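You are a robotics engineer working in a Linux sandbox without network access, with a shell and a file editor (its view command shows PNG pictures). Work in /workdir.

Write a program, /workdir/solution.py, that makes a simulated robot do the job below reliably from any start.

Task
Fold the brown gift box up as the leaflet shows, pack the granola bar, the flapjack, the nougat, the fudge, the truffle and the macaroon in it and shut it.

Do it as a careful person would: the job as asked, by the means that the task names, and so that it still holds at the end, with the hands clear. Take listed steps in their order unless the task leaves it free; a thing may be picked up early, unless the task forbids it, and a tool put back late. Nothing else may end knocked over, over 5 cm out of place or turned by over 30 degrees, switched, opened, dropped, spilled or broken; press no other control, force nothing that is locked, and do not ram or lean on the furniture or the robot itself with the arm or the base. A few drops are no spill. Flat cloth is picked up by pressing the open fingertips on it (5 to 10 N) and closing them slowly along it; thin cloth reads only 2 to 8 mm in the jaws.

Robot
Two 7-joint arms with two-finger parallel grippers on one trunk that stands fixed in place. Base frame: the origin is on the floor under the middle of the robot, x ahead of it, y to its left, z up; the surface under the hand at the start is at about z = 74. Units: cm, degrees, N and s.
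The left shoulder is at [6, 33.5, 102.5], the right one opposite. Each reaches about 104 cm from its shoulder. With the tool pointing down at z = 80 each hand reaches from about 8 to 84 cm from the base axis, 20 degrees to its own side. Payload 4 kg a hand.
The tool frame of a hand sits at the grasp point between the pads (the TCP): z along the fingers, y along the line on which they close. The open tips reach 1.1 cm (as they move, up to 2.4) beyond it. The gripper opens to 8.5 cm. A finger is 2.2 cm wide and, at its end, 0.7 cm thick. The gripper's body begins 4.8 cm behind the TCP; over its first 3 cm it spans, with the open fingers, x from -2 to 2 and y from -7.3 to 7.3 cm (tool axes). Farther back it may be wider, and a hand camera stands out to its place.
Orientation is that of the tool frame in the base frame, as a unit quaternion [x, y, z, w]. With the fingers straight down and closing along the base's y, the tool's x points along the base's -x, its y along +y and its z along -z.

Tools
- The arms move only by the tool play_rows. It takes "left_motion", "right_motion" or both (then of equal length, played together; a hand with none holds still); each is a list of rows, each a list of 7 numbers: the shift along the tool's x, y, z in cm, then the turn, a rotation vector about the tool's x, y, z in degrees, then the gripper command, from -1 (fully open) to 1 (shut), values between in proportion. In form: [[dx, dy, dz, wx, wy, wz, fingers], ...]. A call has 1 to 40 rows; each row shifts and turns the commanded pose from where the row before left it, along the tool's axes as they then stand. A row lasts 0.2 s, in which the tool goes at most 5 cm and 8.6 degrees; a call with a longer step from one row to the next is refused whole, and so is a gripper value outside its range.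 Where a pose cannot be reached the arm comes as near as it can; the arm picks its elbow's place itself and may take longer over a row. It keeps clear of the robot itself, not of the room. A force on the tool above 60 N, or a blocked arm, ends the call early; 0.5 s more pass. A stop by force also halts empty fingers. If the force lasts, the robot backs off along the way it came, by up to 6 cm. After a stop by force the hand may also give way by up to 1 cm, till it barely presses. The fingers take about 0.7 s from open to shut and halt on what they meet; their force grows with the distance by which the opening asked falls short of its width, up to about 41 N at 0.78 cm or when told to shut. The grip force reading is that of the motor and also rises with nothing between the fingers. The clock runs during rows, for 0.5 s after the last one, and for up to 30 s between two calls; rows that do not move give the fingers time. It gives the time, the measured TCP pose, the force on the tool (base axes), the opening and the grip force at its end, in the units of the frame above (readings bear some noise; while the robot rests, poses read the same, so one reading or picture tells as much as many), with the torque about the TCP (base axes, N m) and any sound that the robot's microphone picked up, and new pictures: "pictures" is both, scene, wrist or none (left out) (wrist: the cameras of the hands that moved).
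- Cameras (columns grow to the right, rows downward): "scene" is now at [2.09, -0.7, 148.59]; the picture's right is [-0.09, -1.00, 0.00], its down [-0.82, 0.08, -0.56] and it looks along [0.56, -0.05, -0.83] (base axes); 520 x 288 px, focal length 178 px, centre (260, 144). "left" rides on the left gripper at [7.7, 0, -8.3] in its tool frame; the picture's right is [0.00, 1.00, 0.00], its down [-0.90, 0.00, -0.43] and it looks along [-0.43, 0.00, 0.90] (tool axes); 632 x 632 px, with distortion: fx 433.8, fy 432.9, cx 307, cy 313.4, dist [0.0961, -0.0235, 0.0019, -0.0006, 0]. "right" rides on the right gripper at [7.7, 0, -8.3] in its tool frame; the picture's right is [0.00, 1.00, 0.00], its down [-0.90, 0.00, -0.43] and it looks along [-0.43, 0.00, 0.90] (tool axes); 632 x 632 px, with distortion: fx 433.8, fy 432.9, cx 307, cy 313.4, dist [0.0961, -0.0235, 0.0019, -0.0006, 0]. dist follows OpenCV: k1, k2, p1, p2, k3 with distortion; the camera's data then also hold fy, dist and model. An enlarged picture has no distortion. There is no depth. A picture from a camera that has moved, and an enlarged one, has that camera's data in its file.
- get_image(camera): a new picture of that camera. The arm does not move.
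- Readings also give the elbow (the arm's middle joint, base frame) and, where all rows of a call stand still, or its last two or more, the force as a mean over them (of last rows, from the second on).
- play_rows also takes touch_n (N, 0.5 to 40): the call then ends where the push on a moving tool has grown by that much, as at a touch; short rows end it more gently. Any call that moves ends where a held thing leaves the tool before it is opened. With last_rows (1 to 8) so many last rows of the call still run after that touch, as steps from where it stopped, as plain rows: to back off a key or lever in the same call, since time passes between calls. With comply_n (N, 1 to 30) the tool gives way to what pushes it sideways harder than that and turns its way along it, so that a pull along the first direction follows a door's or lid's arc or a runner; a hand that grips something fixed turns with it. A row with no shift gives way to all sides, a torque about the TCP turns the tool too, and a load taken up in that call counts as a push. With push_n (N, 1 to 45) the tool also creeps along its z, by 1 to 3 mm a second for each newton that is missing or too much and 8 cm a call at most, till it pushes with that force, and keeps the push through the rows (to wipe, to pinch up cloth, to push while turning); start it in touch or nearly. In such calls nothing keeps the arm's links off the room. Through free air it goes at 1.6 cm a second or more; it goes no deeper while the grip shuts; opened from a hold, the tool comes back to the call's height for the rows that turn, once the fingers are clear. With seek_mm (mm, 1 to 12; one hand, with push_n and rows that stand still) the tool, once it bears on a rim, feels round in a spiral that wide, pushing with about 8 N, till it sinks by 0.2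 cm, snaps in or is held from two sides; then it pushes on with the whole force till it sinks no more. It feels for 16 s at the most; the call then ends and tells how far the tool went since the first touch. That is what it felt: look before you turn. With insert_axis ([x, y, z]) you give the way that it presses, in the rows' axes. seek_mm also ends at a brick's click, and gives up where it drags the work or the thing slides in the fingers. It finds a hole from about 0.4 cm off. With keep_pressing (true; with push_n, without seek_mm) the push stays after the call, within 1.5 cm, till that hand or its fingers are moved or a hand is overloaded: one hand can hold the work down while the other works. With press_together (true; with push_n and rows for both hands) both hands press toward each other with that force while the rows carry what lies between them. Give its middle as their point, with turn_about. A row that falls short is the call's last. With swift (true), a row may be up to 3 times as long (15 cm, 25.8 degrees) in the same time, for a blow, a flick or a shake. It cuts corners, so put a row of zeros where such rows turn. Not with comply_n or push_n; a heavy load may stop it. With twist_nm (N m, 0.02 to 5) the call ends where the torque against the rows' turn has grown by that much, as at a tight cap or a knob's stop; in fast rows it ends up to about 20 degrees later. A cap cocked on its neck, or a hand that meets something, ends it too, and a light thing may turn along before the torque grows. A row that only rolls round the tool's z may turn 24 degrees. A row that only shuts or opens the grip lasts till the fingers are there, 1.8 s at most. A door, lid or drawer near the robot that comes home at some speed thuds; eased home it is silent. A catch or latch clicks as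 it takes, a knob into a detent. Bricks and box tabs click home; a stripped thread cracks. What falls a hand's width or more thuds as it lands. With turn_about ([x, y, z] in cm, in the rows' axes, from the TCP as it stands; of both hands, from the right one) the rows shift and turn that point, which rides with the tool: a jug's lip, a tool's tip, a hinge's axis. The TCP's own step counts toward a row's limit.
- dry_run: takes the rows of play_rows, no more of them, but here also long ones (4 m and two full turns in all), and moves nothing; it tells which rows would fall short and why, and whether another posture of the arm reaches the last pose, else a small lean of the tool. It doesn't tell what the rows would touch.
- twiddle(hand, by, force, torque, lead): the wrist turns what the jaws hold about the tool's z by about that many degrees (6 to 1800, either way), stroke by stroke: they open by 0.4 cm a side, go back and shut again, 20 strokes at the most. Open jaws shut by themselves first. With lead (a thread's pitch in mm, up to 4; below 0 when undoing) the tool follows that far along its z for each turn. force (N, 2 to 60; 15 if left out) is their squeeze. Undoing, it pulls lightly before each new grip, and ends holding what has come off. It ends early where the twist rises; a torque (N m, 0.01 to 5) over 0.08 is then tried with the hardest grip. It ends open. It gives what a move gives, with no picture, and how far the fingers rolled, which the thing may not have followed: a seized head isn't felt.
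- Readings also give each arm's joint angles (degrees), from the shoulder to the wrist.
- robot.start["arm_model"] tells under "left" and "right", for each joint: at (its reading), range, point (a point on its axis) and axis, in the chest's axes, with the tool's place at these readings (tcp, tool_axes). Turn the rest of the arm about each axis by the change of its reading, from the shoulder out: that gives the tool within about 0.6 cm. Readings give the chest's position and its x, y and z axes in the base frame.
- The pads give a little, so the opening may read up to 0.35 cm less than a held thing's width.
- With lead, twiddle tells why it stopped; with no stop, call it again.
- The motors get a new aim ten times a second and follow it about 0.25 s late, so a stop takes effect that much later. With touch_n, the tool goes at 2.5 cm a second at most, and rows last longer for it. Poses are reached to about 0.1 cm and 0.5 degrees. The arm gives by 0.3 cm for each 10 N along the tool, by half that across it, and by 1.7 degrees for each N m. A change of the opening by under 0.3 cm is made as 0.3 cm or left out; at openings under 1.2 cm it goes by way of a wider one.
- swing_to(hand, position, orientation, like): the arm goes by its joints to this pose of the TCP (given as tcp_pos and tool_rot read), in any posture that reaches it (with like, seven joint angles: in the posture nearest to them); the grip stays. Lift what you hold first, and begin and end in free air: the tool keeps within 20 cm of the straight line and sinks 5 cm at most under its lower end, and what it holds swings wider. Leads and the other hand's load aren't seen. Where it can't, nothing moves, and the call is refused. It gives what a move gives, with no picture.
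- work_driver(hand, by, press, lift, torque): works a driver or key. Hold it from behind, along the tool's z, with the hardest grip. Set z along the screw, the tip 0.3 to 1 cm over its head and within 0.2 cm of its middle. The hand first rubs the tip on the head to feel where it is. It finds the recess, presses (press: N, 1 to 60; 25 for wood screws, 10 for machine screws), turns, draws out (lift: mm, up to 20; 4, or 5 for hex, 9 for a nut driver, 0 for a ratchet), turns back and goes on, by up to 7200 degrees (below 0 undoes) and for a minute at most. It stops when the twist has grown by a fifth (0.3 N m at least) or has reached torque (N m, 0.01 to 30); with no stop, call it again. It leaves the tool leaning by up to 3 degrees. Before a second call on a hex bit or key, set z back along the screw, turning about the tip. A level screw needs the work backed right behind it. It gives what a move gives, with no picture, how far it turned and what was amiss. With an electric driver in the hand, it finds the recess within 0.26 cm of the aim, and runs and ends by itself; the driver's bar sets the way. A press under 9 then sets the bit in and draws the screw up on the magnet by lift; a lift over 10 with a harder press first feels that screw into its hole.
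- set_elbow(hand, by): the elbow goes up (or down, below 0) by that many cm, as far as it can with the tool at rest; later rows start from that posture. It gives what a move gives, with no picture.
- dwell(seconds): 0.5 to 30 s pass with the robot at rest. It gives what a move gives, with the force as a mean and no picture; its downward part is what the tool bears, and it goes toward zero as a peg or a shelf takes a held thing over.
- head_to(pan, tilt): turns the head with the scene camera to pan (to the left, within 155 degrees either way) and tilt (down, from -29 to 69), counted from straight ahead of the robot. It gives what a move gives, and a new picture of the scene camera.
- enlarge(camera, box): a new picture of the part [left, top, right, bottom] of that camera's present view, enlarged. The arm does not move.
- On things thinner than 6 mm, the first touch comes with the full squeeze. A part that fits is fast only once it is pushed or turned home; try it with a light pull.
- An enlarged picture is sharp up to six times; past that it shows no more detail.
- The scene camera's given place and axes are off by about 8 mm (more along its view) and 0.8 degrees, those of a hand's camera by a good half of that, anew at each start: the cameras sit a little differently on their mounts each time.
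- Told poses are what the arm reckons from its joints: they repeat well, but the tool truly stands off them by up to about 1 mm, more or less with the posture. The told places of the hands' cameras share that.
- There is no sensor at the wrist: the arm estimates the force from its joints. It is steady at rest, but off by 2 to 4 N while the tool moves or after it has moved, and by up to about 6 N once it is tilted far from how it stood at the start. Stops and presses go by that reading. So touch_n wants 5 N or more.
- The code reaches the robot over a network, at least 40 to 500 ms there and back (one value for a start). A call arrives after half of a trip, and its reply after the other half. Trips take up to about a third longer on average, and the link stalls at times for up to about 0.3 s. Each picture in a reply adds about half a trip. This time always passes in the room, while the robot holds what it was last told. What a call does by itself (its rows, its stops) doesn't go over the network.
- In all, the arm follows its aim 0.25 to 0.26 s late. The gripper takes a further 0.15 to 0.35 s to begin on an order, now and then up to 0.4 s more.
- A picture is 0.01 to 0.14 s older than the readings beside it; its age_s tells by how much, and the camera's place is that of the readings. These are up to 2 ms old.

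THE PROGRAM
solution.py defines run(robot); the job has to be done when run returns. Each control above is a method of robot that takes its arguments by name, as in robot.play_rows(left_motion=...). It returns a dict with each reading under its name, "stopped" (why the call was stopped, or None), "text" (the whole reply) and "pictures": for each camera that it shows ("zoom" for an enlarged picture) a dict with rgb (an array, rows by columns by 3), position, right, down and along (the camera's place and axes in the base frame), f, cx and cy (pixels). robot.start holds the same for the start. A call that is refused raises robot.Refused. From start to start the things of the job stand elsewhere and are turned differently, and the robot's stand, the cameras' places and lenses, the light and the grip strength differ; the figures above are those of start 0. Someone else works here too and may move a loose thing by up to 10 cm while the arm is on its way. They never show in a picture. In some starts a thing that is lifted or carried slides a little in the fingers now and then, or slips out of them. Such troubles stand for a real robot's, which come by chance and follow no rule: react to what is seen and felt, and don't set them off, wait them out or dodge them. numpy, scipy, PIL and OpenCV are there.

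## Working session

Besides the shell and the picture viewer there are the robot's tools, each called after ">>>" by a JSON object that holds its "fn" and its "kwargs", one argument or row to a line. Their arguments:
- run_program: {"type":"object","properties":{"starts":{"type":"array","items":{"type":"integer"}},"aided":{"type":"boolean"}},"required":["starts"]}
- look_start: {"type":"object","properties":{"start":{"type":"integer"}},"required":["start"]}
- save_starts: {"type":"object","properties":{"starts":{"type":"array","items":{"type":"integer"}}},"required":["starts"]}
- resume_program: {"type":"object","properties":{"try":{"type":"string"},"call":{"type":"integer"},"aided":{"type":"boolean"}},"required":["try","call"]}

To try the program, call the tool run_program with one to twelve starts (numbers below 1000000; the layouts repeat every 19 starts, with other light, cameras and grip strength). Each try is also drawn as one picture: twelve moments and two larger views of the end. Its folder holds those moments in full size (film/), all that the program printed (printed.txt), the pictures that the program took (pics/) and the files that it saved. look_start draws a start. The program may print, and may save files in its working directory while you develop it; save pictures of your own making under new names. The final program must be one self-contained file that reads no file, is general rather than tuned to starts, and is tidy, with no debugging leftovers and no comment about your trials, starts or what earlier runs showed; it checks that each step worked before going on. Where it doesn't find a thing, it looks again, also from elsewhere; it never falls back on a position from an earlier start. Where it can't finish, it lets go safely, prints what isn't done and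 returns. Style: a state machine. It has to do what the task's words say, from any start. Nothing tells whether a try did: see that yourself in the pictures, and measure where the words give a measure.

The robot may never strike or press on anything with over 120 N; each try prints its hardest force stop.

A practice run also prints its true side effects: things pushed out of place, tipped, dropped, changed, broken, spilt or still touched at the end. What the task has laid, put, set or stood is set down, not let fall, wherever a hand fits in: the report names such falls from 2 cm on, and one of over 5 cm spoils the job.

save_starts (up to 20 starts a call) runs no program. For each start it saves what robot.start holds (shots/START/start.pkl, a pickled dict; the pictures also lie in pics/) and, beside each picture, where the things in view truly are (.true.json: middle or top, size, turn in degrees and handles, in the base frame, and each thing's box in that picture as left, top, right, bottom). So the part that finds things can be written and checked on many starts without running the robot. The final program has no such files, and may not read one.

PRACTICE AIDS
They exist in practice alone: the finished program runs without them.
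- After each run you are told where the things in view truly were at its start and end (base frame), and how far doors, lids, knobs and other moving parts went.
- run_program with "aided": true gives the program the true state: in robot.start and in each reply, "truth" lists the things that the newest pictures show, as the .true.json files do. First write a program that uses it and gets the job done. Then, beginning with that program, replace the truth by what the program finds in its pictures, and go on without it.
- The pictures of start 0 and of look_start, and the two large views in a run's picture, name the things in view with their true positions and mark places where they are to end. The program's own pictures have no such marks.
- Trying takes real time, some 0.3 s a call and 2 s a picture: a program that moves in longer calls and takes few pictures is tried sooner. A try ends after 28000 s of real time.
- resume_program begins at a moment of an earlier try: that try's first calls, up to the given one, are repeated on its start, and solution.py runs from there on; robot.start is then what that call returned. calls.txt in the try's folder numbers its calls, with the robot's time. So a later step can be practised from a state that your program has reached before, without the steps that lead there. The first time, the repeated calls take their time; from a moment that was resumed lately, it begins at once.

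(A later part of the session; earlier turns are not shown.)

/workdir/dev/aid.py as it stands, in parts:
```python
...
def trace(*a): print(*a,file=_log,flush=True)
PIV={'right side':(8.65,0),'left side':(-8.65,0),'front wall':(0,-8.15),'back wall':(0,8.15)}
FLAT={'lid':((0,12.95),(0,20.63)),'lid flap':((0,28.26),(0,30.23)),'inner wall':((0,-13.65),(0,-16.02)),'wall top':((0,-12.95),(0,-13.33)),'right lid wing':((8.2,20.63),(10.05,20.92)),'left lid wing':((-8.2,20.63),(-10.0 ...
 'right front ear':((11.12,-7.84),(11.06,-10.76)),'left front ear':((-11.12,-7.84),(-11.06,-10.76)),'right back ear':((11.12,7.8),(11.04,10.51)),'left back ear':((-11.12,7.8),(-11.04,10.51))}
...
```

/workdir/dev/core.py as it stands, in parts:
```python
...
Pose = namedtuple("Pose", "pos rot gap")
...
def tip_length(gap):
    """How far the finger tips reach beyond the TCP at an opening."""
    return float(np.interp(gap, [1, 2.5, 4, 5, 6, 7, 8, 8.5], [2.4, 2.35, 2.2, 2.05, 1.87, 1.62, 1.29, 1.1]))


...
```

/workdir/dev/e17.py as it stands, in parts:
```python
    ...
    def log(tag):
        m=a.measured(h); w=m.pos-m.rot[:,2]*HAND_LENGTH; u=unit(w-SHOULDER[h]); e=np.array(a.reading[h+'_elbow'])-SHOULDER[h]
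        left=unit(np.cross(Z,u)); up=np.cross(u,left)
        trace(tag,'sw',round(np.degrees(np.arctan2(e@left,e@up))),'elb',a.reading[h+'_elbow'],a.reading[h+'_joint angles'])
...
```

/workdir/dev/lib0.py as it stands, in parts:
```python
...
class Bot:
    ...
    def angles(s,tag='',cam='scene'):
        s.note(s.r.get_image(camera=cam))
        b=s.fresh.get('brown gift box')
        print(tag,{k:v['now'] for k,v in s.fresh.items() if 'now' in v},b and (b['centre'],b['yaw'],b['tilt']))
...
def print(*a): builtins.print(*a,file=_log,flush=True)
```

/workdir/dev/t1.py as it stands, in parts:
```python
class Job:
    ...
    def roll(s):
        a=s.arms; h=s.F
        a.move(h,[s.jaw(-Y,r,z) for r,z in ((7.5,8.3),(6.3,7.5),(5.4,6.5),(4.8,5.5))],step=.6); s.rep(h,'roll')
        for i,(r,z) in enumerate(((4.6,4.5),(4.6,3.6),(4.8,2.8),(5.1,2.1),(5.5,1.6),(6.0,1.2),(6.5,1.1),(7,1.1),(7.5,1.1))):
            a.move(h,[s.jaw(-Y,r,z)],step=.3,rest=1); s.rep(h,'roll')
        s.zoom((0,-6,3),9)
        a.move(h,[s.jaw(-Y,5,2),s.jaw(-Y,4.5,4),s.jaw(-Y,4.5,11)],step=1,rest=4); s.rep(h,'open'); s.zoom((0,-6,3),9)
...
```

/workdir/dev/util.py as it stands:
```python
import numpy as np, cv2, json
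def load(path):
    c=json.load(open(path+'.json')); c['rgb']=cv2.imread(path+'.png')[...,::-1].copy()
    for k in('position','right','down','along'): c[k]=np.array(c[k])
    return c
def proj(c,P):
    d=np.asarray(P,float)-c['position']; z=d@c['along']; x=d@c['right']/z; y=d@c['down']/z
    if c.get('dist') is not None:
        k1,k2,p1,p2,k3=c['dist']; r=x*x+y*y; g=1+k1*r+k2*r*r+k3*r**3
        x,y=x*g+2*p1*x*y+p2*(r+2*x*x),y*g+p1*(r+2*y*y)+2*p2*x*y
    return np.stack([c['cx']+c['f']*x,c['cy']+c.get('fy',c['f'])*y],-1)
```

View /workdir/tmp/a.png

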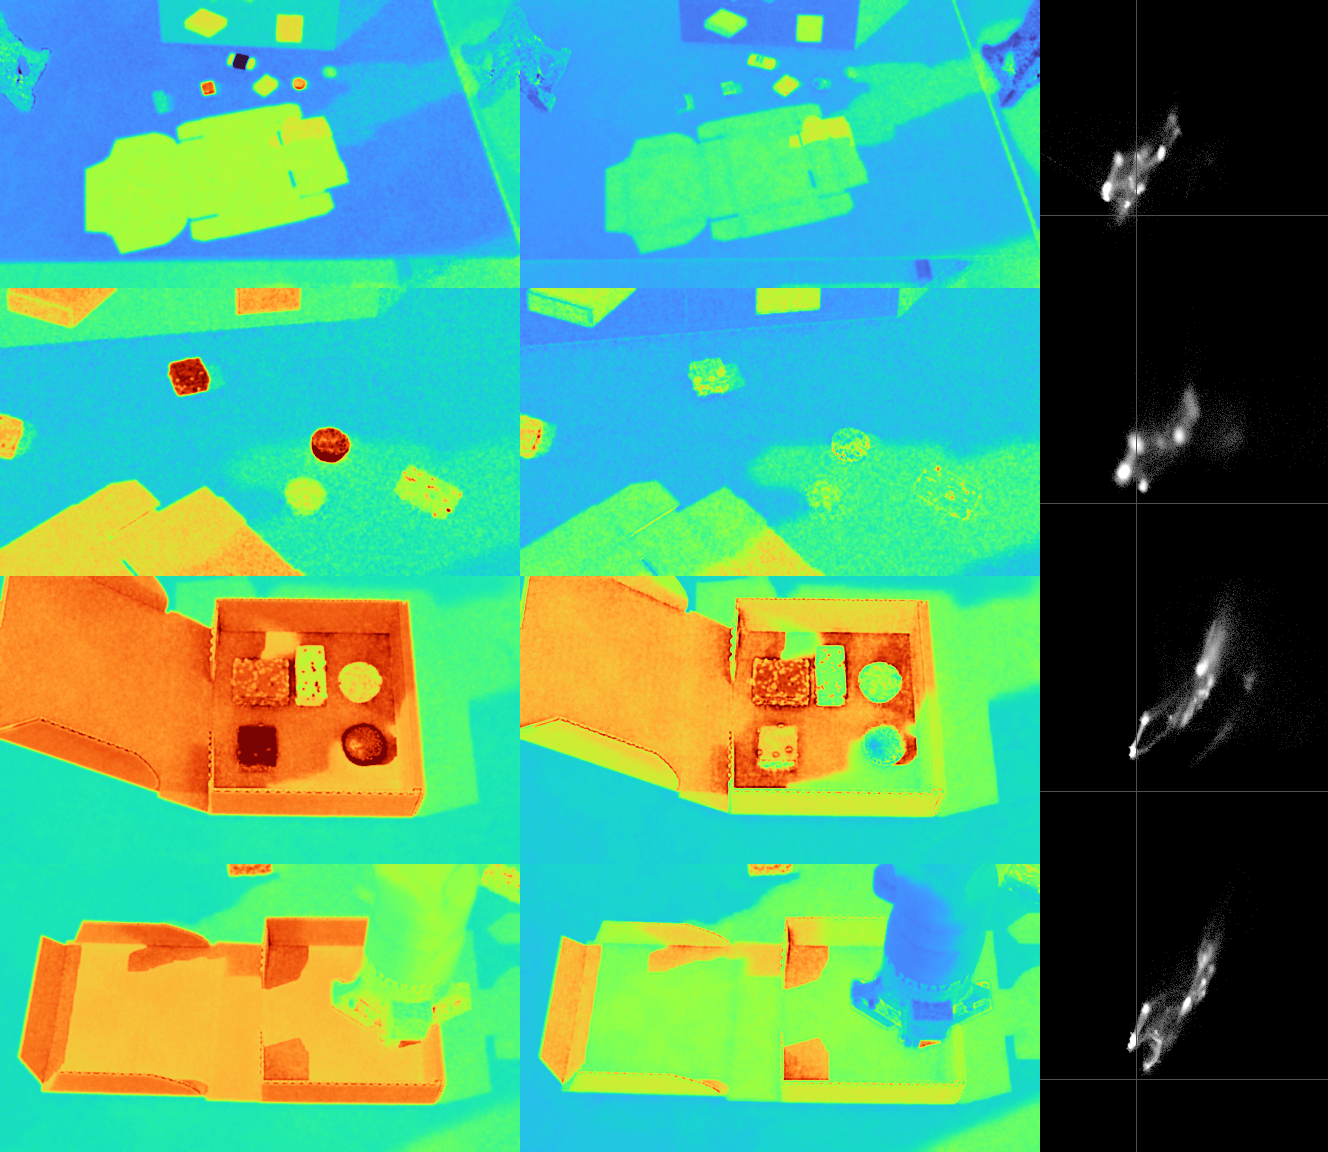

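```bash
cd /workdir && grep -n -A9 "fudge ask 2.6" runs/033_start9/log.txt | cut -c1-260; grep -E "^(19[0-9]|20[0-9]|21[0-9]|22[0-9])" runs/033_start9/calls.txt | grep -i stop | cut -c1-250; python - <<'E'
import sys; sys.path.insert(0,'/workdir/dev')
from util import *
from scipy.optimize import least_squares
for s in (22,23,24,27,29,30,31,36):
    c=load(f'/workdir/runs/034_start{s}/pics/003_scene'); im=c['rgb'].astype(np.float32)+4; L=np.log(im); b=L[...,1]-L[...,2]; a=L[...,0]-L[...,1]
    w=a-.35*b; t=(slice(150,175),slice(150,175)); m=((w>np.median(w[t])+.05)&(b<np.median(b[t])+.0)&(im[...,1]>.8*np.median(im[t][...,1]))).astype(np.uint8); m[:,:170]=0; m[:,350:]=0; m[130:]=0
    m=cv2.morphologyEx(m,cv2.MORPH_CLOSE,np.ones((5,5)))
    k=max(cv2.findContours(m,0,1)[0],key=cv2.contourArea); q=cv2.approxPolyDP(cv2.convexHull(k),5,True)[:,0]
    if len(q)!=4: print(s,len(q)); continue
    q=q[np.argsort(q[:,1])]; q=np.vstack([q[:2][np.argsort(q[:2,0])],q[2:][np.argsort(q[2:,0])]])+.5
    def f(p):
        x,y,yaw,W,H,t=p; e=np.array([-np.sin(yaw),np.cos(yaw),0]); u=np.array([np.cos(yaw)*np.sin(t),np.sin(yaw)*np.sin(t),np.cos(t)]); o=np.array([x,y,74.])
        return (proj(c,[o+e*W/2+u*H,o-e*W/2+u*H,o+e*W/2,o-e*W/2])-q).ravel()
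    r=least_squares(f,[75,0,0,42,30,.2]); print(s,np.round(r.x*[1,1,57.3,1,1,57.3],1),np.round(r.cost,1))
E
```

```text
40:fudge ask 2.6 op 3.0 f 7.9
41-lifted tip [27.06 -4.11  8.07] lag [-0.08  0.04  0.03] F [ 1.74 -1.19  0.1 ] op 3.0 elb -21 #77 t=526 iw=99 llw=93 lf=66 rbe=87 rlw=92 rs=89 wt=80 box [40.1, -3.2, 74.1] 3.0 0
42-   TEXT 80 stopped in row 1 (right hand): the held thing left the tool; the commanded pose is now the measured one
43-STOP stopped in row 1 (right hand): the held thing left the tool; the commanded pose is now the measured one ['right'] [(array([0.23, 0.15, 1.29]), [38.7, 41.5, -13.3, 102.2, 14.5, 37.9, 32.8], [28.0, -15.99, 134.11])]
44-down tip [-2.71  4.54  2.09] lag [0. 0. 0.] F [0.41 0.28 3.2 ] op 2.61 elb -16 #80 t=535 bw=41 fw=90 iw=99 lbe=88 ls=89 rbe=87 rs=89 wt=80 box [40.2, -3.2, 74.1] 3.0 0
45-open tip [-3.12  4.58  1.29] lag [-0.16  0.18  0.41] F [-3.8   0.09  9.5 ] op 4.52 elb -16 #81 t=537 bw=40 fw=90 iw=99 lbe=88 ls=89 rbe=87 rs=89 wt=80 box [40.4, -3.2, 74.1] 3.0 0
46-   TEXT 82 stopped in row 2 (right hand): the held thing left the tool; the commanded pose is now the measured one
47-STOP stopped in row 2 (right hand): the held thing left the tool; the commanded pose is now the measured one ['right'] [(array([ -0.06,  -0.07, -12.52]), [37.1, 36.0, -15.6, 100.5, 12.8, 45.4, 34.1], [25.9, -18.62, 136.6])]
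48-flapjack ask 4.2 op 4.16 f 0.1
49-flapjack ask 3.9 op 3.89 f 0.1
22 [75.5  3.1 -3.4 41.4 30.  28.1] 0.1
23 [82.8  1.7  3.2 41.6 29.5 34.3] 0.3
24 [ 75.8   2.9 -10.5  41.6  29.   30.9] 0.2
27 [ 79.2 -11.9   5.9  42.4  29.8  37.5] 0.8
29 [ 75.7 -12.3  -3.4  42.1  29.6  32.8] 0.3
30 [75.4 -4.3 -5.4 42.4 29.4 32. ] 0.1
31 [77.5 -8.2 -4.1 41.3 29.9 29. ] 0.5
36 [88.3 -6.1  3.7 41.3 29.9 33.9] 0.0
```

```bash
cd /workdir && cat runs/034_start22/pics/003_scene.json runs/034_start22/pics/004_zoom.json runs/034_start22/pics/009_left.json; echo; head -5 runs/034_start22/calls.txt | cut -c1-200; python - <<'E'
import pickle
for i in range(19):
    s=pickle.load(open(f'/workdir/shots/{i}/start.pkl','rb')); print(i,[round(v) for v in s['right_tcp_pos']],[round(v) for v in s['right_joint angles']][::2],[round(v) for v in s['left_tcp_pos']],[round(v) for v in s['left_joint angles']][::2])
print(s['arm_model']['left']); print(list(s.keys()))
E
```

```text
{"position": [2.09, -0.0, 148.54], "right": [-0.0006, -1.0, 0.0], "down": [-0.8292, 0.0005, -0.559], "along": [0.559, -0.0003, -0.8292], "f": 176.6, "cx": 260.0, "cy": 144.0, "age_s": 0.047}{"position": [2.09, -0.0, 148.55], "right": [-0.0005, -1.0, 0.0], "down": [-0.8292, 0.0004, -0.559], "along": [0.559, -0.0003, -0.8292], "f": 584.5, "cx": 309.7, "cy": 46.3, "age_s": 0.04}{"position": [44.79, 18.15, 107.36], "right": [0.2579, -0.9662, -0.0001], "down": [-0.8735, -0.2331, 0.4274], "along": [-0.413, -0.1101, -0.9041], "f": 433.8, "cx": 307.0, "cy": 313.4, "fy": 432.9, "dist": [0.0961, -0.0235, 0.0019, -0.0006, 0], "model": "radial", "age_s": 0.051}
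1 5.8 s play_rows
2 7.0 s head_to
3 7.3 s enlarge
4 7.6 s enlarge
5 7.8 s enlarge
0 [55, -31, 99] [33, 53, -26, -159] [44, 12, 105] [3, -36, 13, 140]
1 [44, -15, 107] [-1, -38, 11, 143] [44, 15, 107] [4, -30, 8, 146]
2 [45, -11, 107] [10, -28, 10, 142] [46, 30, 108] [132, 78, 44, 130]
3 [50, -22, 101] [-19, -54, 25, 143] [50, 21, 106] [-7, -34, 14, 153]
4 [49, -24, 100] [-22, -52, 23, 146] [49, 23, 106] [-2, -21, 7, 161]
5 [51, -20, 105] [-13, -50, 22, 145] [50, 22, 100] [-11, -40, 18, 149]
6 [46, -39, 108] [36, 61, -16, -154] [53, 14, 101] [1, -38, 20, 142]
7 [47, -27, 101] [-39, -82, 40, 134] [47, 58, 105] [-8, 38, -15, -135]
8 [49, -25, 101] [-23, -53, 23, 148] [53, 14, 103] [0, -40, 21, 142]
9 [47, -27, 107] [-25, -49, 16, 156] [44, 13, 106] [7, -30, 10, 142]
10 [49, -23, 100] [-23, -60, 29, 140] [54, 10, 101] [9, -33, 19, 140]
11 [49, -24, 98] [-21, -50, 24, 146] [53, 12, 99] [8, -28, 15, 144]
12 [47, -26, 107] [-36, -76, 31, 142] [44, 13, 105] [6, -30, 10, 143]
13 [49, -24, 99] [-22, -52, 24, 146] [50, 20, 106] [-15, -52, 23, 144]
14 [42, -20, 108] [-19, -51, 12, 147] [43, 16, 108] [-4, -39, 11, 144]
15 [48, -25, 104] [-26, -56, 22, 150] [52, 17, 98] [-4, -38, 20, 144]
16 [50, -21, 100] [-16, -51, 24, 143] [44, 13, 105] [-3, -44, 16, 138]
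17 [52, -35, 104] [33, 58, -25, -154] [52, 15, 99] [-1, -39, 21, 142]
18 [50, -22, 100] [-21, -56, 26, 142] [51, 19, 101] [-4, -34, 16, 149]
{'at': [-4.38, 27.62, -34.45, 81.46, 15.76, 75.66, 149.1], 'range': [[-175.0, 175.0], [-126.0, 126.0], [-175.0, 175.0], [2.0, 145.0], [-175.0, 175.0], [-117.0, 117.0], [-175.0, 175.0]], 'point': [[6.0, 33.0, -12.84], [5.96, 33.54, 0.0], [15.63, 34.92, 18.64], [25.08, 35.11, 37.45], [42.14, 24.2, 32.48], [50.94, 18.92, 29.87], [50.96, 18.91, 13.13]], 'axis': [[0.0, 0.0, -1.0], [-0.0765, 0.9971, 0.0], [0.4622, 0.0354, 0.8861], [0.4367, 0.8605, -0.2622], [0.8319, -0.4973, -0.2463], [0.5133, 0.8582, 0.0011], [0.0017, 0.0003, -1.0]], 'slides': [False, False, False, False, False, False, False], 'tcp': [50.99, 18.91, -1.08], 'tool_axes': [[-1.0, -0.0002, -0.0017], [-0.0002, 1.0, 0.0003], [0.0017, 0.0003, -1.0]]}
['stopped', 'text', 'time_s', 'left_tcp_pos', 'left_tool_rot', 'left_wrist_force', 'left_moment', 'left_opening', 'left_finger_force', 'left_joint angles', 'left_elbow', 'right_tcp_pos', 'right_tool_rot', 'right_wrist_force', 'right_moment', 'right_opening', 'right_finger_force', 'right_joint angles', 'right_elbow', 'chest position', 'chest axes', 'head pan, tilt', 'pictures', 'arm_model']
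```

```bash
cd /workdir && cat > dev/kin.py <<'E'
import pickle,numpy as np
from scipy.spatial.transform import Rotation as R
M=pickle.load(open('/workdir/shots/18/start.pkl','rb'))['arm_model']
def fk(h,q):
    m=M[h]; rot=np.eye(3); off=np.array([0,0,102.48]); P=[];A=[]
    for p,a,d in zip(np.array(m['point']),np.array(m['axis']),np.array(q)-m['at']):
        P.append(rot@p+off); A.append(rot@a); r=R.from_rotvec(a*d,degrees=True).as_matrix(); off=off+rot@(p-r@p); rot=rot@r
    return rot@m['tcp']+off,rot@np.array(m['tool_axes']).T,np.array(P),np.array(A)
def follow(h,q,pos,rot,n=60):
    q=np.array(q,float)
    for i in range(n+4):
        t,r,P,A=fk(h,q); J=np.vstack([np.cross(A,t-P).T/100,A.T]); e=np.r_[(pos-t)/100,R.from_matrix(rot@r.T).as_rotvec()]/max(1,n-i)
        q+=np.degrees(np.linalg.pinv(J)@e)
    return q
def swivel(h,q):
    t,r,P,A=fk(h,q); u=P[5]-P[1]; u/=np.linalg.norm(u); l=np.cross([0,0,1],u); l/=np.linalg.norm(l); e=P[3]-P[1]
    return round(np.degrees(np.arctan2(e@l,e@np.cross(u,l)))),P[3].round()
def up(az): c=np.array([np.cos(np.radians(az)),np.sin(np.radians(az)),0]); return np.column_stack([c,np.cross([0,0,-1],c),[0,0,-1]])
if __name__=='__main__':
    for h,s,q0,y in(('right',-1,[55,31,38,99,-22,58,-10],-29),('left',1,[45,29,20,99,-12,56,-20],36)):
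        q=follow(h,q0,np.array([45,10*s,90.4]),up(0)); print(h,q.round(),swivel(h,q))
        q=follow(h,q,np.array([32,y,109.4]),up(0)); print(' home',q.round(),swivel(h,q))
        for x,yy,az in((45,10,0),(45,25,-90),(42,37,-90),(60,38,-90),(60,38,-130),(42,28,90),(27,9,0),(42,0,90),(75,20,-90)):
            k=follow(h,q,np.array([x,yy*s,77]),up(az*s)); print('  ',x,yy*s,az*s,k.round(),swivel(h,k))
E
python dev/kin.py
```

```text
right [ 56.  31.  38.  99. -22.  58. -10.] (20, array([ 19., -15., 138.]))
 home [ 61. -11.  42. 105.   8.  83. -20.] (-13, array([  3., -40., 144.]))
   45 -10 0 [ 50.  44.  30. 106. -33.  39.  -1.] (20, array([ 25., -11., 133.]))
   45 -25 90 [ 27.  39.  22. 116. -28.  30. 105.] (13, array([ 30., -22., 135.]))
   42 -37 90 [ 11.  37.  25. 123. -33.  27. 129.] (14, array([ 31., -29., 136.]))
   60 -38 90 [  9.  51.  26.  86. -27.  49. 116.] (19, array([ 39., -28., 129.]))
   60 -38 130 [  6.  50.  20.  86. -21.  48. 152.] (15, array([ 38., -30., 129.]))
   42 -28 -90 [ 36.  40.  41. 123. -49.  34. -50.] (25, array([ 29., -17., 134.]))
   27 -9 0 [ 62.  33.  19. 131. -31.  20. -18.] (9, array([ 17., -13., 138.]))
   42 0 -90 [ 66.  49.  39.  99. -40.  47. -99.] (28, array([ 20.,  -4., 130.]))
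   75 -20 90 [ 17.  72.  25.  34. -24.  77.  87.] (22, array([ 45., -22., 115.]))
left [ 44.  29.  20.  98. -12.  55. -20.] (-10, array([ 21.,  19., 139.]))
 home [ 32.  -9.  33. 105.   5.  83.  -1.] (8, array([  1.,  37., 144.]))
   45 10 0 [ 42.  42.  17. 105. -20.  36. -13.] (-11, array([ 27.,  15., 134.]))
   45 25 -90 [ 20.  37.  12. 116. -15.  28.  93.] (-6, array([ 30.,  25., 136.]))
   42 37 -90 [  4.  35.  15. 123. -21.  24. 117.] (-8, array([ 30.,  32., 137.]))
   60 38 -90 [  3.  50.  15.  86. -16.  47. 108.] (-11, array([ 38.,  32., 130.]))
   60 38 -130 [  0.  49.  10.  86. -10.  46. 143.] (-7, array([ 38.,  33., 130.]))
   42 28 90 [ 28.  37.  28. 123. -37.  28. -61.] (-16, array([ 29.,  21., 136.]))
   27 9 0 [ 54.  32.   8. 131. -14.  18. -35.] (-3, array([ 20.,  15., 138.]))
   42 0 90 [  57.   46.   24.   98.  -26.   42. -110.] (-16, array([ 23.,   8., 132.]))
   75 20 -90 [ 14.  71.  14.  34. -13.  76.  84.] (-11, array([ 45.,  24., 116.]))
```

```bash
cd /workdir && sed -i 's/\[55,31,38,99,-22,58,-10\],-29/[55,31,38,99,-22,58,-10],-31/; s/\[32,y,109.4\]/[45,y,100.4]/' dev/kin.py && python dev/kin.py | grep -E "home|42 -37|60 -38 130|42 0"
mkdir -p sol && cat > sol/a_geometry.py <<'E'
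"""Folds the gift box as its leaflet shows, packs the six sweets and shuts it.

The job is a state machine: every round looks at the table, picks the first state whose work is
not done yet and runs it. Lengths are in cm, angles in degrees, forces in N.
"""
from collections import Counter, namedtuple
from itertools import product

import cv2
import numpy as np
from scipy import ndimage
from scipy.optimize import least_squares
from scipy.spatial import cKDTree
from scipy.spatial.transform import Rotation

X, Y, Z = np.eye(3)
HANDS = ("left", "right")
TABLE_HEIGHT = 74.0


class Setback(Exception):
    """A state cannot go on as planned: the hands withdraw and the table is looked at again."""


# ---------------------------------------------------------------------------------- geometry

def unit(v):
    v = np.asarray(v, float)
    return v / np.linalg.norm(v, axis=-1, keepdims=True)


def cos_sin(degrees):
    return np.cos(np.radians(degrees)), np.sin(np.radians(degrees))


def wrap(degrees):
    return (degrees + 180.0) % 360.0 - 180.0


def azimuth(v):
    return np.degrees(np.arctan2(v[1], v[0]))


def heading(degrees):
    return np.array([*cos_sin(degrees), 0.0])


def rotation(vector):
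    return Rotation.from_rotvec(vector, degrees=True).as_matrix()


def rotation_vector(matrix):
    return Rotation.from_matrix(matrix).as_rotvec(degrees=True)


def sweep(first, last, step):
    """Evenly spaced values from first to last, at most step apart."""
    return np.linspace(first, last, int(np.ceil(abs(last - first) / step)) + 1)


class Frame:
    """A level frame on the table top; side = -1 mirrors its y axis."""

    def __init__(self, x=0.0, y=0.0, yaw=0.0, side=1):
        self.place, self.side = np.array([x, y, yaw], float), side
        self.origin, self.yaw = np.array([x, y, TABLE_HEIGHT]), yaw
        self.axes = np.column_stack([heading(yaw), side * heading(yaw + 90), Z])

    def moved(self, by):
        return Frame(*(self.place + by), self.side)

    def world(self, points):
        return self.origin + np.asarray(points, float) @ self.axes.T

    def local(self, points):
        return (np.asarray(points, float) - self.origin) @ self.axes

    def pose(self, tip, gap=0.0, camera=X, along=-Z):
        """The hand with the point between its tips at tip and its camera on the given side."""
        z = unit(self.axes @ along)
        y = unit(np.cross(z, self.axes @ camera))
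        return Pose(self.world(tip) - z * tip_length(gap), np.column_stack([np.cross(y, z), y, z]), gap)


TABLE = Frame()


E
cat > sol/c_blank.py <<'E'
# ---------------------------------------------------------------------------------- the box
# Box frame: the origin lies under the middle of the base, x points away from the robot and y
# toward the lid. A panel turns up about a line through its hinge point, square to "out".

Panel = namedtuple("Panel", "parent hinge out corners")
Slab = namedtuple("Slab", "rot shift")
CARD = 0.3
WALL = 4.85
ENDS = {"far": 1, "near": -1}


def cut_blank():
    def panel(parent, hinge, out, corners):
        return Panel(parent, np.array([*hinge, CARD / 2]), out, np.array([(*c, CARD / 2) for c in corners]))

    def strip(parent, y0, half0, y1, half1):
        return panel(parent, (0, y0), np.sign(y1 - y0) * Y, [(half0, y0), (half1, y1), (-half1, y1), (-half0, y0)])

    panels = {
        "base": strip(None, 8.15, 8.65, -8.15, 8.65),
        "front wall": strip("base", -8.15, 8.8, -12.95, 8.8),
        "wall top": strip("front wall", -12.95, 8.4, -13.65, 8.4),
        "inner wall": strip("wall top", -13.65, 8.35, -18.35, 8.1),
        "back wall": strip(None, 8.15, 8.65, 12.95, 8.65),
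        "lid": strip("back wall", 12.95, 8.2, 28.26, 8.2),
        "flap": strip("lid", 28.26, 7.7, 32.25, 6.6),
    }
    side = [(8.65, -7.83), (13.5, -7.83), (13.5, 7.83), (8.65, 7.83)]
    wing = [(8.2, 13.4), (9.6, 13.9), (10.6, 14.9), (12.2, 17.8), (12.2, 26.0), (8.2, 27.6)]
    for end, sx in ENDS.items():
        panels[end + " side"] = panel("base", (8.65 * sx, 0), sx * X, np.multiply(side, (sx, 1)))
        panels[end + " wing"] = panel("lid", (8.2 * sx, 21.9), sx * X, np.multiply(wing, (sx, 1)))
        for row, sy, tip in (("front", -1, 13.75), ("back", 1, 13.25)):
            ear = [(8.95, 7.83), (13.33, 7.83), (13.33, tip - 1.9), (12.33, tip), (8.95, tip)]
            panels[f"{end} {row} ear"] = panel(end + " side", (11.1 * sx, 7.83 * sy), sy * Y, np.multiply(ear, (sx, sy)))
    return panels


PANELS = cut_blank()


def rim_of(panel):
    """Points round a panel, the outward direction at each, and whether the card is cut there."""
    points, outward = [], []
    for a, b in zip(panel.corners, np.roll(panel.corners, -1, axis=0)):
        out = unit(np.cross(b - a, Z))
        count = round(np.linalg.norm(b - a) / 0.6)
        points += [a + (b - a) * (i + 0.5) / count for i in range(count)]
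        outward += [out * np.sign(out @ (a - panel.corners.mean(axis=0)))] * count
    outlines = [np.float32(other.corners[:, :2]) for other in PANELS.values()]
    cut = [all(cv2.pointPolygonTest(outline, (p + 0.05 * out)[:2], False) < 0 for outline in outlines)
           for p, out in zip(points, outward)]
    return np.array(points), np.array(outward), np.array(cut)


RIMS = {name: rim_of(panel) for name, panel in PANELS.items()}


def fold_up(angles):
    """How each panel has moved from the flat blank at these hinge angles."""
    slabs = {}
    for name, panel in PANELS.items():
        parent = slabs.get(panel.parent, Slab(np.eye(3), np.zeros(3)))
        rot = parent.rot @ rotation(np.array([panel.out[1], -panel.out[0], 0]) * angles[name])
        slabs[name] = Slab(rot, parent.shift + (parent.rot - rot) @ panel.hinge)
    return slabs


def carried(slab, points):
    return points @ slab.rot.T + slab.shift


def solids_of(slabs):
    """The corners of every panel, with the card's thickness."""
    return [carried(slab, np.vstack([PANELS[name].corners + Z * z for z in (-CARD / 2, CARD / 2)]))
            for name, slab in slabs.items()]


E
cat > sol/d_view.py <<'E'
# ---------------------------------------------------------------------------------- pictures

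def tones(rgb):
    """Per pixel: a redness that shadows hardly change, yellowness, and brightness, as logarithms."""
    red, green, blue = cv2.split(np.log(cv2.GaussianBlur(np.float32(rgb), (0, 0), 0.8) + 4))
    return np.dstack([red - green - 0.35 * (green - blue), green - blue, green])


def read_at(image, pixels, outside=0.0):
    return ndimage.map_coordinates(np.float32(image), [pixels[..., 1], pixels[..., 0]], order=1, cval=outside)


class Camera:
    """What is learned about a camera: how far off its mount is, and how the table looks in it."""

    def __init__(self):
        self.mount = np.zeros(6)
        self.table_tone = None


class View:
    """A picture, with its colours counted from the table's."""

    def __init__(self, picture, camera, hidden=()):
        self.picture, self.camera = picture, camera
        self.shape = picture["rgb"].shape[:2]
        self.remount(camera.mount)
        tone = tones(picture["rgb"])
        if camera.table_tone is None:
            lit = tone[tone[..., 2] > np.median(tone[..., 2]) - 0.2]
            camera.table_tone = np.median(lit[lit[:, 0] < np.percentile(lit[:, 0], 8) + 0.04], axis=0)
        self.red, self.yellow, self.light = cv2.split(np.float32(tone - camera.table_tone))
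        self.open = ~self._covered(hidden)
        self.table = self.open & (self.red < 0.06) & (self.red > -0.15) & (self.light > -1.3)
        self.card = self.open & (self.red > 0.1) & (self.red < 0.27) & (self.yellow > 0.07) & (self.light > -1.6)

    def remount(self, mount):
        axes = np.column_stack([self.picture[key] for key in ("right", "down", "along")])
        self.eye = np.array(self.picture["position"]) + axes @ mount[:3]
        self.axes = axes @ rotation(mount[3:])

    def project(self, points):
        lens = self.picture
        seen = (points - self.eye) @ self.axes
        x, y = np.moveaxis(np.clip(seen[..., :2] / np.maximum(seen[..., 2:], 1e-3), -1.6, 1.6), -1, 0)
        if lens.get("dist") is None:
            return np.stack([lens["cx"] + lens["f"] * x, lens["cy"] + lens["f"] * y], -1) - 0.5
        k1, k2, p1, p2, k3 = lens["dist"]
        r = x * x + y * y
        gain = 1 + r * (k1 + r * (k2 + r * k3))
        x, y = x * gain + 2 * p1 * x * y + p2 * (r + 2 * x * x), y * gain + p1 * (r + 2 * y * y) + 2 * p2 * x * y
        return np.stack([lens["cx"] + lens["f"] * x, lens["cy"] + lens["fy"] * y], -1)

    def pixels_per_cm(self, points):
        return self.picture["f"] / np.maximum((points - self.eye) @ self.axes[:, 2], 1.0)

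    def _covered(self, balls):
        mask = np.zeros(self.shape, np.uint8)
        for *centre, radius in balls:
            if (centre - self.eye) @ self.axes[:, 2] > 3 * radius:
                paint(mask, [self.project(centre + radius * BALL)])
        return mask > 0

    def silhouette(self, frame, solids):
        return paint(np.zeros(self.shape, np.uint8), [self.project(frame.world(solid)) for solid in solids])

    def cast(self, points):
        """Where on the table top the points appear to lie."""
        rays = points - self.eye
        return (self.eye + rays * (TABLE_HEIGHT - self.eye[2]) / rays[..., 2:])[..., :2]

    def plan(self, image, xs, ys):
        """The image laid out on the table top, with rows at xs and columns at ys."""
        return read_at(image, self.project(np.dstack(np.broadcast_arrays(xs[:, None], ys, TABLE_HEIGHT))))

    def match(self, evidence, frame, solids, reach, turns, cell):
        """The frame near a guess where the solids cover most evidence, and the share they cover."""
        size = max(np.linalg.norm(self.cast(frame.world(s)) - frame.origin[:2], axis=1).max() for s in solids)
        half, shifts = int(1.25 * size / cell), int(reach / cell)
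        steps = cell * np.arange(-half - shifts, half + shifts + 1)
        plan = self.plan(evidence, frame.origin[0] + steps, frame.origin[1] + steps)
        fits = []
        for by in turns:
            turned = frame.moved((0, 0, by))
            outlines = [(self.cast(turned.world(s)) - frame.origin[:2])[:, ::-1] / cell + half for s in solids]
            stencil = np.float32(paint(np.zeros((2 * half + 1,) * 2, np.uint8), outlines))
            _, score, _, (column, row) = cv2.minMaxLoc(cv2.matchTemplate(plan, stencil, cv2.TM_CCORR))
            fits.append((score, score / stencil.sum(), turned.moved(((row - shifts) * cell, (column - shifts) * cell, 0))))
        _, share, best = max(fits, key=lambda fit: fit[0])
        return best, share


BALL = unit([p for p in product((-1, 0, 1), repeat=3) if any(p)])


def paint(mask, point_sets):
    for points in point_sets:
        cv2.fillConvexPoly(mask, cv2.convexHull(np.int32(np.round(16 * points))), 1, shift=4)
    return mask


E
cat > sol/e_boxfit.py <<'E'
# ---------------------------------------------------------------------------------- finding the box

Edges = namedtuple("Edges", "panel flat normal found")


def card_evidence(view):
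    return np.float32(view.card) - view.table


def find_edges(view, frame, slabs, reach):
    """Pairs points of the box's outline with the nearest place where card gives way to table."""
    parts = []
    for index, (name, slab) in enumerate(slabs.items()):
        flat, outward, _ = RIMS[name]
        middle, ahead, out, up = (view.project(frame.world(carried(slab, flat + by)))
                                  for by in (0, 0.1 * np.cross(outward, Z), 0.1 * outward, Z * CARD / 2))
        normal = unit((ahead - middle)[:, ::-1] * (1, -1) + 1e-9)
        normal *= np.sign(np.sum(normal * (out - middle), axis=1, keepdims=True))
        flat = flat + Z * CARD / 2 * np.sign(np.sum(normal * (up - middle), axis=1, keepdims=True))
        parts.append((np.full(len(flat), index), flat, normal, frame.world(carried(slab, flat))))
    panel, flat, normal, points = map(np.concatenate, zip(*parts))
    pixels, scale = view.project(points), view.pixels_per_cm(points)[:, None]
    mask = view.silhouette(frame, solids_of(slabs))
    bare = sum(read_at(mask, pixels + normal * (2 + scale * cm), outside=1) for cm in (0, 0.25, 0.5)) < 0.1

    steps = np.arange(-reach - 0.4, reach + 0.41, 0.1)
    line = pixels[:, None] + steps[:, None] * (scale * normal)[:, None]
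    red, card, table = (read_at(image, line) for image in (view.red - 0.085, view.card, view.table))
    before, after = red[:, 3:-4], red[:, 4:-3]
    border = (before > 0) & (after <= 0) & (card[:, :-7] > 0.5) & (table[:, 7:] > 0.5)
    offsets = np.where(border, steps[3:-4] + 0.1 * before / np.maximum(before - after, 1e-6), 99.0)
    offset = offsets[np.arange(len(offsets)), np.abs(offsets).argmin(axis=1)]
    keep = bare & (offset < 99)
    return Edges(panel[keep], flat[keep], (normal / scale)[keep], (pixels + offset[:, None] * scale * normal)[keep])


def misfit(view, frame, slabs, edges):
    """How far the model's outline lies from the edges found, in cm."""
    rot, shift = (np.array(part)[edges.panel] for part in zip(*slabs.values()))
    points = frame.world(np.einsum("nij,nj->ni", rot, edges.flat) + shift)
    return np.sum(edges.normal * (view.project(points) - edges.found), axis=1)


def soften(errors, scale):
    """Errors recast so that a sum of their squares gives little weight to the large ones."""
    return np.sign(errors) * np.sqrt(np.log1p((errors / scale) ** 2))


def fit_box(view, frame, angles, loose=()):
    """Refines the box's place, and the angles of the loose hinges, on its outline."""
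    def model(p):
        return frame.moved(p[:3]), {**angles, **{name: angles[name] + by for name, by in zip(loose, p[3:])}}

    def errors(p):
        placed, bent = model(p)
        return np.r_[soften(misfit(view, placed, fold_up(bent), edges), reach / 5), p[:3] / 3, p[3:] / 4]

    p = np.zeros(3 + len(loose))
    for reach in (1.5, 0.8, 0.5):
        edges = find_edges(view, model(p)[0], fold_up(model(p)[1]), reach)
        p = least_squares(errors, p, max_nfev=8).x
    return model(p)


def find_blank(view, flat):
    """The flat blank anywhere within reach, or None."""
    solids = solids_of(fold_up(flat))
    fits = [view.match(card_evidence(view), Frame(45, 0, 0, side), solids, 35, sweep(-90, 90, 3), 0.5) for side in (1, -1)]
    frame, share = max(fits, key=lambda fit: fit[1])
    return fit_box(view, frame, flat)[0] if share > 0.75 else None


def calibrate(views, frame, flat):
    """Fits the blank's place and the cameras' mounts to all views. Gives the place and the worst misfit."""
    cameras = list(dict.fromkeys(view.camera for view in views))
    slabs = fold_up(flat)

    def misfits(p):
        for camera, mount in zip(cameras, p[3:].reshape(-1, 6)):
            camera.mount = mount.copy()
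        for view in views:
            view.remount(view.camera.mount)
        return [misfit(view, frame.moved(p[:3]), slabs, found) for view, found in zip(views, edges)]

    guesses = [view.match(card_evidence(view), frame, solids_of(slabs), 4, [0], 0.25)[0] for view in views]
    edges = [find_edges(view, fit_box(view, guess, flat)[0], slabs, 0.8) for view, guess in zip(views, guesses)]
    p = np.zeros(3 + 6 * len(cameras))
    for scale in (0.5, 0.1, 0.06):
        p = least_squares(lambda q: np.r_[soften(np.concatenate(misfits(q)), scale), q[3:] / 0.25], p, max_nfev=12).x
        misfits(p)
        edges = [find_edges(view, frame.moved(p[:3]), slabs, 0.8) for view in views]
    return frame.moved(p[:3]), max(np.percentile(np.abs(m), 75) if len(m) > 20 else np.inf for m in misfits(p))


E
cat > dev/off.py <<'E'
# offline helpers: exec the solution parts
import glob,json,pickle,time,os,sys
exec(''.join(open(f).read() for f in sorted(glob.glob('/workdir/sol/*.py'))))
np.set_printoptions(precision=2,suppress=True,linewidth=200)
def load(path):
    path=path[:-4] if path.endswith('.png') else path
    c=json.load(open(path+'.json')); c['rgb']=cv2.imread(path+'.png')[...,::-1].copy(); return c
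PIV={'right side':(8.65,0),'left side':(-8.65,0),'front wall':(0,-8.15),'back wall':(0,8.15)}
FLATP={'lid':((0,12.95),(0,20.63)),'lid flap':((0,28.26),(0,30.23)),'inner wall':((0,-13.65),(0,-16.02)),'wall top':((0,-12.95),(0,-13.33)),'right lid wing':((8.2,20.63),(10.05,20.92)),'left lid wing':((-8.2,20.63),(-10.05,20.92)),
 'right front ear':((11.12,-7.84),(11.06,-10.76)),'left front ear':((-11.12,-7.84),(-11.06,-10.76)),'right back ear':((11.12,7.8),(11.04,10.51)),'left back ear':((-11.12,7.8),(-11.04,10.51))}
def true_frame(fresh):
    k=fresh.get('inside'); A=[];W=[]
    if k: A=[(0,0.16)]; W=[k['top'][:2]]
    k=k or fresh['brown gift box']
    for n,v in fresh.items():
        if n in PIV: A.append(PIV[n]); W.append(v['pivot'][:2])
        if n in FLATP and v['centre'][2]<74.5 and v['pivot'][2]<74.5: A+=FLATP[n]; W+=[v['pivot'][:2],v['centre'][:2]]
    A=np.array(A)@[1,1j]; W=np.array(W)@[1,1j]
    r=((W-W.mean())*np.conj(A-A.mean())).sum()+33*np.exp(1j*np.radians(k['yaw'])); r/=abs(r); c=W.mean()-r*A.mean(); yaw=np.degrees(np.angle(r))
    return Frame(c.real,c.imag,yaw,1) if abs(yaw)<90 else Frame(c.real,c.imag,wrap(yaw+180),-1)
FLAT0={n:0. for n in PANELS}
def draw(view,frame,angles,sc=2,edges=None):
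    im=cv2.resize((255*(view.picture['rgb'][...,::-1]/255)**.75).astype(np.uint8),None,fx=sc,fy=sc,interpolation=cv2.INTER_CUBIC)
    for n,s in fold_up(angles).items():
        cv2.polylines(im,[np.int32(((view.project(frame.world(carried(s,PANELS[n].corners)))+.5)*sc-.5)*16)],True,(255,80,0),1,cv2.LINE_AA,4)
    if edges is not None:
        for p in edges.found: cv2.circle(im,np.int32((p+.5)*sc),1,(0,0,255),-1)
    return im
E
cat > tmp/cal.py <<'E'
exec(open('/workdir/dev/off.py').read())
res={}; out={}
for d in sorted(glob.glob('runs/034_*')):
    fs=sorted(glob.glob(d+'/pics/*.png')); T=pickle.load(open(d+'/truth.pkl','rb')); tf=true_frame(T[min(T)])
    cams={k:Camera() for k in('zoom','left','right')}; V=lambda f: View(load(f),cams[f.split('_')[-1][:-4]])
    t=time.process_time(); ov=V(fs[5]); fr=find_blank(ov,FLAT0); t1=time.process_time()-t
    views=[V(fs[4])]+[V(f) for f in fs[8:14]]
    for sel in ([0,1,2,4,5],range(7)):
        for c in cams.values(): c.mount=np.zeros(6)
        for v in views: v.remount(np.zeros(6))
        t=time.process_time(); f2,worst=calibrate([views[i] for i in sel],fr,FLAT0)
        print(d[-2:],fr.side==tf.side,fr.place-tf.place,f2.place-tf.place,round(worst,2),*[c.mount for c in cams.values()],round(t1,1),round(time.process_time()-t,1))
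    v=V(fs[-1]); t2=true_frame(T[sorted(T)[-2]]); print('   after drag',fit_box(v,t2.moved((.5,.5,1)),FLAT0)[0].place-t2.place,[c.table_tone for c in cams.values()])
    out[d]=({k:(c.mount,c.table_tone) for k,c in cams.items()},f2.place,f2.side)
    sl=fold_up(FLAT0)
    for v in views[1:]:
        e=find_edges(v,f2,sl,.6)
        for p,m in zip(e.flat,misfit(v,f2,sl,e)): res.setdefault((round(abs(p[0]),1),round(p[1],1)),[]).append(m)
print(' '.join(f'{k[0]},{k[1]}:{np.median(v):.2f}' for k,v in sorted(res.items(),key=lambda k:k[0][::-1]) if len(v)>5 and abs(np.median(v))>.045))
print(np.median(np.concatenate(list(res.values()))))
pickle.dump(out,open('tmp/cal.pkl','wb'))
E
python tmp/cal.py
```

```text
 home [ 38.  16.  46. 100. -12.  69.  11.] (15, array([ 16., -26., 143.]))
   42 -37 90 [  1.  35.  11. 123. -16.  24. 112.] (6, array([ 30., -33., 137.]))
   60 -38 130 [ -2.  49.   5.  86.  -6.  46. 140.] (3, array([ 38., -35., 130.]))
   42 0 -90 [ 72.  53.  50.  99. -50.  53. -91.] (38, array([ 17.,  -1., 127.]))
 home [18. 14. 29. 99. -8. 68. 13.] (-8, array([ 16.,  30., 143.]))
   42 0 90 [  64.   48.   35.   98.  -37.   46. -101.] (-25, array([ 20.,   5., 130.]))
22 True [0.89 0.67 0.57] [0.06 0.06 0.12] 0.09 [ 0.3   0.68  0.03 -0.07  0.17  0.38] [ 0.36 -0.07 -0.33  0.01 -0.49 -0.4 ] [-0.08  0.01 -0.31  0.23  0.3   0.06] 0.4 1.1
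22 True [0.89 0.67 0.57] [0.06 0.05 0.11] 0.09 [ 0.3   0.68  0.03 -0.07  0.17  0.39] [ 0.48 -0.14 -0.3  -0.09 -0.68 -0.4 ] [-0.13 -0.02 -0.3   0.21  0.38  0.07] 0.4 1.6
   after drag [0.06 0.05 0.08] [array([-0.16,  0.11,  4.92], dtype=float32), array([-0.1 ,  0.08,  4.96], dtype=float32), array([-0.12,  0.12,  4.92], dtype=float32)]
23 True [-0.63  1.75 -0.16] [-0.02 -0.14 -0.22] 0.08 [ 0.28  0.31 -0.58  0.46  0.89 -0.09] [-0.08 -0.07 -0.43  0.18  0.15 -0.13] [-0.31  0.24 -0.12 -0.14 -0.1  -0.03] 0.4 1.3
23 True [-0.63  1.75 -0.16] [-0.06 -0.09 -0.06] 0.13 [ 0.26  0.33 -0.59  0.44  0.86 -0.22] [ 0.13  0.01 -0.33  0.19 -0.02 -0.42] [-0.66  0.18 -0.05 -0.26  0.46 -0.22] 0.4 1.7
   after drag [-0.05 -0.08  0.04] [array([-0.14,  0.04,  5.04], dtype=float32), array([-0.16,  0.06,  4.99], dtype=float32), array([-0.14,  0.07,  5.09], dtype=float32)]
24 True [-0.44  0.32  0.67] [0.12 0.02 0.36] 0.1 [-0.26 -0.33 -0.89  0.36  0.27  0.  ] [ 0.54 -0.48  0.68 -0.11 -0.29  0.16] [ 0.24 -0.27  0.21 -0.07 -0.05 -0.51] 0.4 1.2
24 True [-0.44  0.32  0.67] [0.1  0.01 0.32] 0.09 [-0.28 -0.33 -0.89  0.36  0.28  0.04] [ 0.51 -0.42  0.72 -0.01 -0.26  0.21] [ 0.05 -0.38  0.23 -0.26  0.2  -0.45] 0.4 1.7
   after drag [ 0.07 -0.01  0.32] [array([-0.09,  0.22,  4.89], dtype=float32), array([-0.11,  0.15,  5.1 ], dtype=float32), array([-0.12,  0.13,  5.05], dtype=float32)]
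27 True [-1.24 -1.23 -0.69] [-0.12  0.02 -0.18] 0.07 [ 0.07  0.09  1.27  0.7  -0.77 -0.03] [-0.19 -0.09 -0.99  0.35 -0.09 -0.03] [-0.14  0.16 -0.9  -0.07  0.62 -0.07] 0.4 1.2
27 True [-1.24 -1.23 -0.69] [-0.12  0.01 -0.18] 0.07 [ 0.07  0.09  1.27  0.7  -0.77 -0.03] [-0.21 -0.1  -0.99  0.33 -0.07 -0.02] [-0.12  0.18 -0.89 -0.03  0.59 -0.08] 0.4 1.7
   after drag [-0.07  0.08 -0.16] [array([-0.09,  0.12,  5.01], dtype=float32), array([-0.1 ,  0.08,  5.31], dtype=float32), array([-0.1 ,  0.09,  5.04], dtype=float32)]
29 True [-0.33 -1.45  0.52] [-0.26  0.07 -0.35] 0.12 [-0.36  1.05 -0.19  0.89 -0.6   0.9 ] [-0.03  0.09 -0.45  0.3  -0.36  0.18] [-0.09  0.37  0.11  0.    0.2   0.49] 0.4 1.2
29 True [-0.33 -1.45  0.52] [-0.29  0.05 -0.41] 0.11 [-0.38  1.06 -0.2   0.89 -0.57  0.95] [ 0.01  0.06 -0.42  0.27 -0.43  0.23] [-0.37  0.5   0.16  0.16  0.56  0.61] 0.4 1.7
   after drag [-0.26  0.07 -0.39] [array([-0.12,  0.11,  5.04], dtype=float32), array([-0.13,  0.08,  5.16], dtype=float32), array([-0.12,  0.09,  5.06], dtype=float32)]
30 True [ 0.62  0.34 -0.46] [0.07 0.03 0.17] 0.09 [-0.04  0.59 -0.36  0.04  0.12 -0.62] [ 0.58  0.41  1.04  0.   -0.06 -0.23] [ 0.28 -0.11  0.06 -0.13 -0.5   0.04] 0.4 1.2
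30 True [ 0.62  0.34 -0.46] [0.06 0.02 0.09] 0.09 [-0.05  0.59 -0.36  0.04  0.14 -0.55] [ 0.45  0.5   1.09  0.18  0.09 -0.12] [ 0.15 -0.25  0.07 -0.36 -0.33  0.15] 0.4 1.7
   after drag [ 0.03 -0.01  0.06] [array([-0.12,  0.06,  5.17], dtype=float32), array([-0.11,  0.06,  5.26], dtype=float32), array([-0.12,  0.06,  5.25], dtype=float32)]
31 True [-1.35  0.24  0.96] [-0.04 -0.17 -0.04] 0.11 [0.16 0.16 1.16 0.83 0.39 0.63] [-0.31 -0.53 -0.31 -0.09  0.45  0.14] [ 0.   -0.43  0.04  0.11 -0.37  0.11] 0.4 1.2
31 True [-1.35  0.24  0.96] [-0.07 -0.11  0.22] 0.19 [0.14 0.18 1.15 0.8  0.34 0.42] [-0.08 -0.43 -0.21 -0.04  0.3  -0.25] [-0.26 -0.81 -0.02 -0.46  0.02 -0.08] 0.4 1.6
   after drag [-0.08 -0.12  0.26] [array([-0.12,  0.09,  5.12], dtype=float32), array([-0.12,  0.09,  4.96], dtype=float32), array([-0.13,  0.07,  5.11], dtype=float32)]
36 True [ 1.42  1.45 -0.67] [ 0.14 -0.02  0.31] 0.12 [ 0.31  0.94 -0.35  0.    0.58 -0.74] [-0.24  0.24  0.19 -0.06  0.37 -0.37] [-0.03 -0.31  0.21 -0.48  0.03 -0.82] 0.4 1.3
36 True [ 1.42  1.45 -0.67] [ 0.13 -0.03  0.2 ] 0.11 [ 0.27  0.98 -0.35  0.02  0.61 -0.66] [-0.42  0.26  0.22  0.    0.59 -0.21] [-0.14 -0.5   0.19 -0.77  0.15 -0.69] 0.4 1.8
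   after drag [ 0.09 -0.03  0.14] [array([-0.08,  0.08,  4.86], dtype=float32), array([-0.1 , -0.01,  4.68], dtype=float32), array([-0.11,  0.06,  5.03], dtype=float32)]
3.0,-18.4:-0.05 3.6,-18.4:-0.25 4.2,-18.4:-0.26 4.8,-18.4:-0.26 5.4,-18.4:-0.25 6.0,-18.4:-0.26 8.3,-14.5:-0.05 8.3,-13.9:-0.05 9.2,-13.8:-0.11 9.8,-13.8:-0.11 10.4,-13.8:-0.12 10.9,-13.8:-0.10 11.5,-13.8:-0.11 12.0,-13.8:-0.10 8.5,-13.0:-0.20 13.3,8.7:0.05 13.3,11.1:0.05 13.2,11.6:0.05 8.2,13.2:-0.12 9.8,13.2:-0.08 10.4,13.2:-0.08 10.9,13.2:-0.07 11.5,13.2:-0.07 12.0,13.2:-0.07 8.5,13.5:0.06 9.8,14.2:0.11 10.4,14.6:0.14 10.7,15.1:0.09 11.0,15.6:0.05 8.2,28.0:-0.09
-0.0016508442931814833
```

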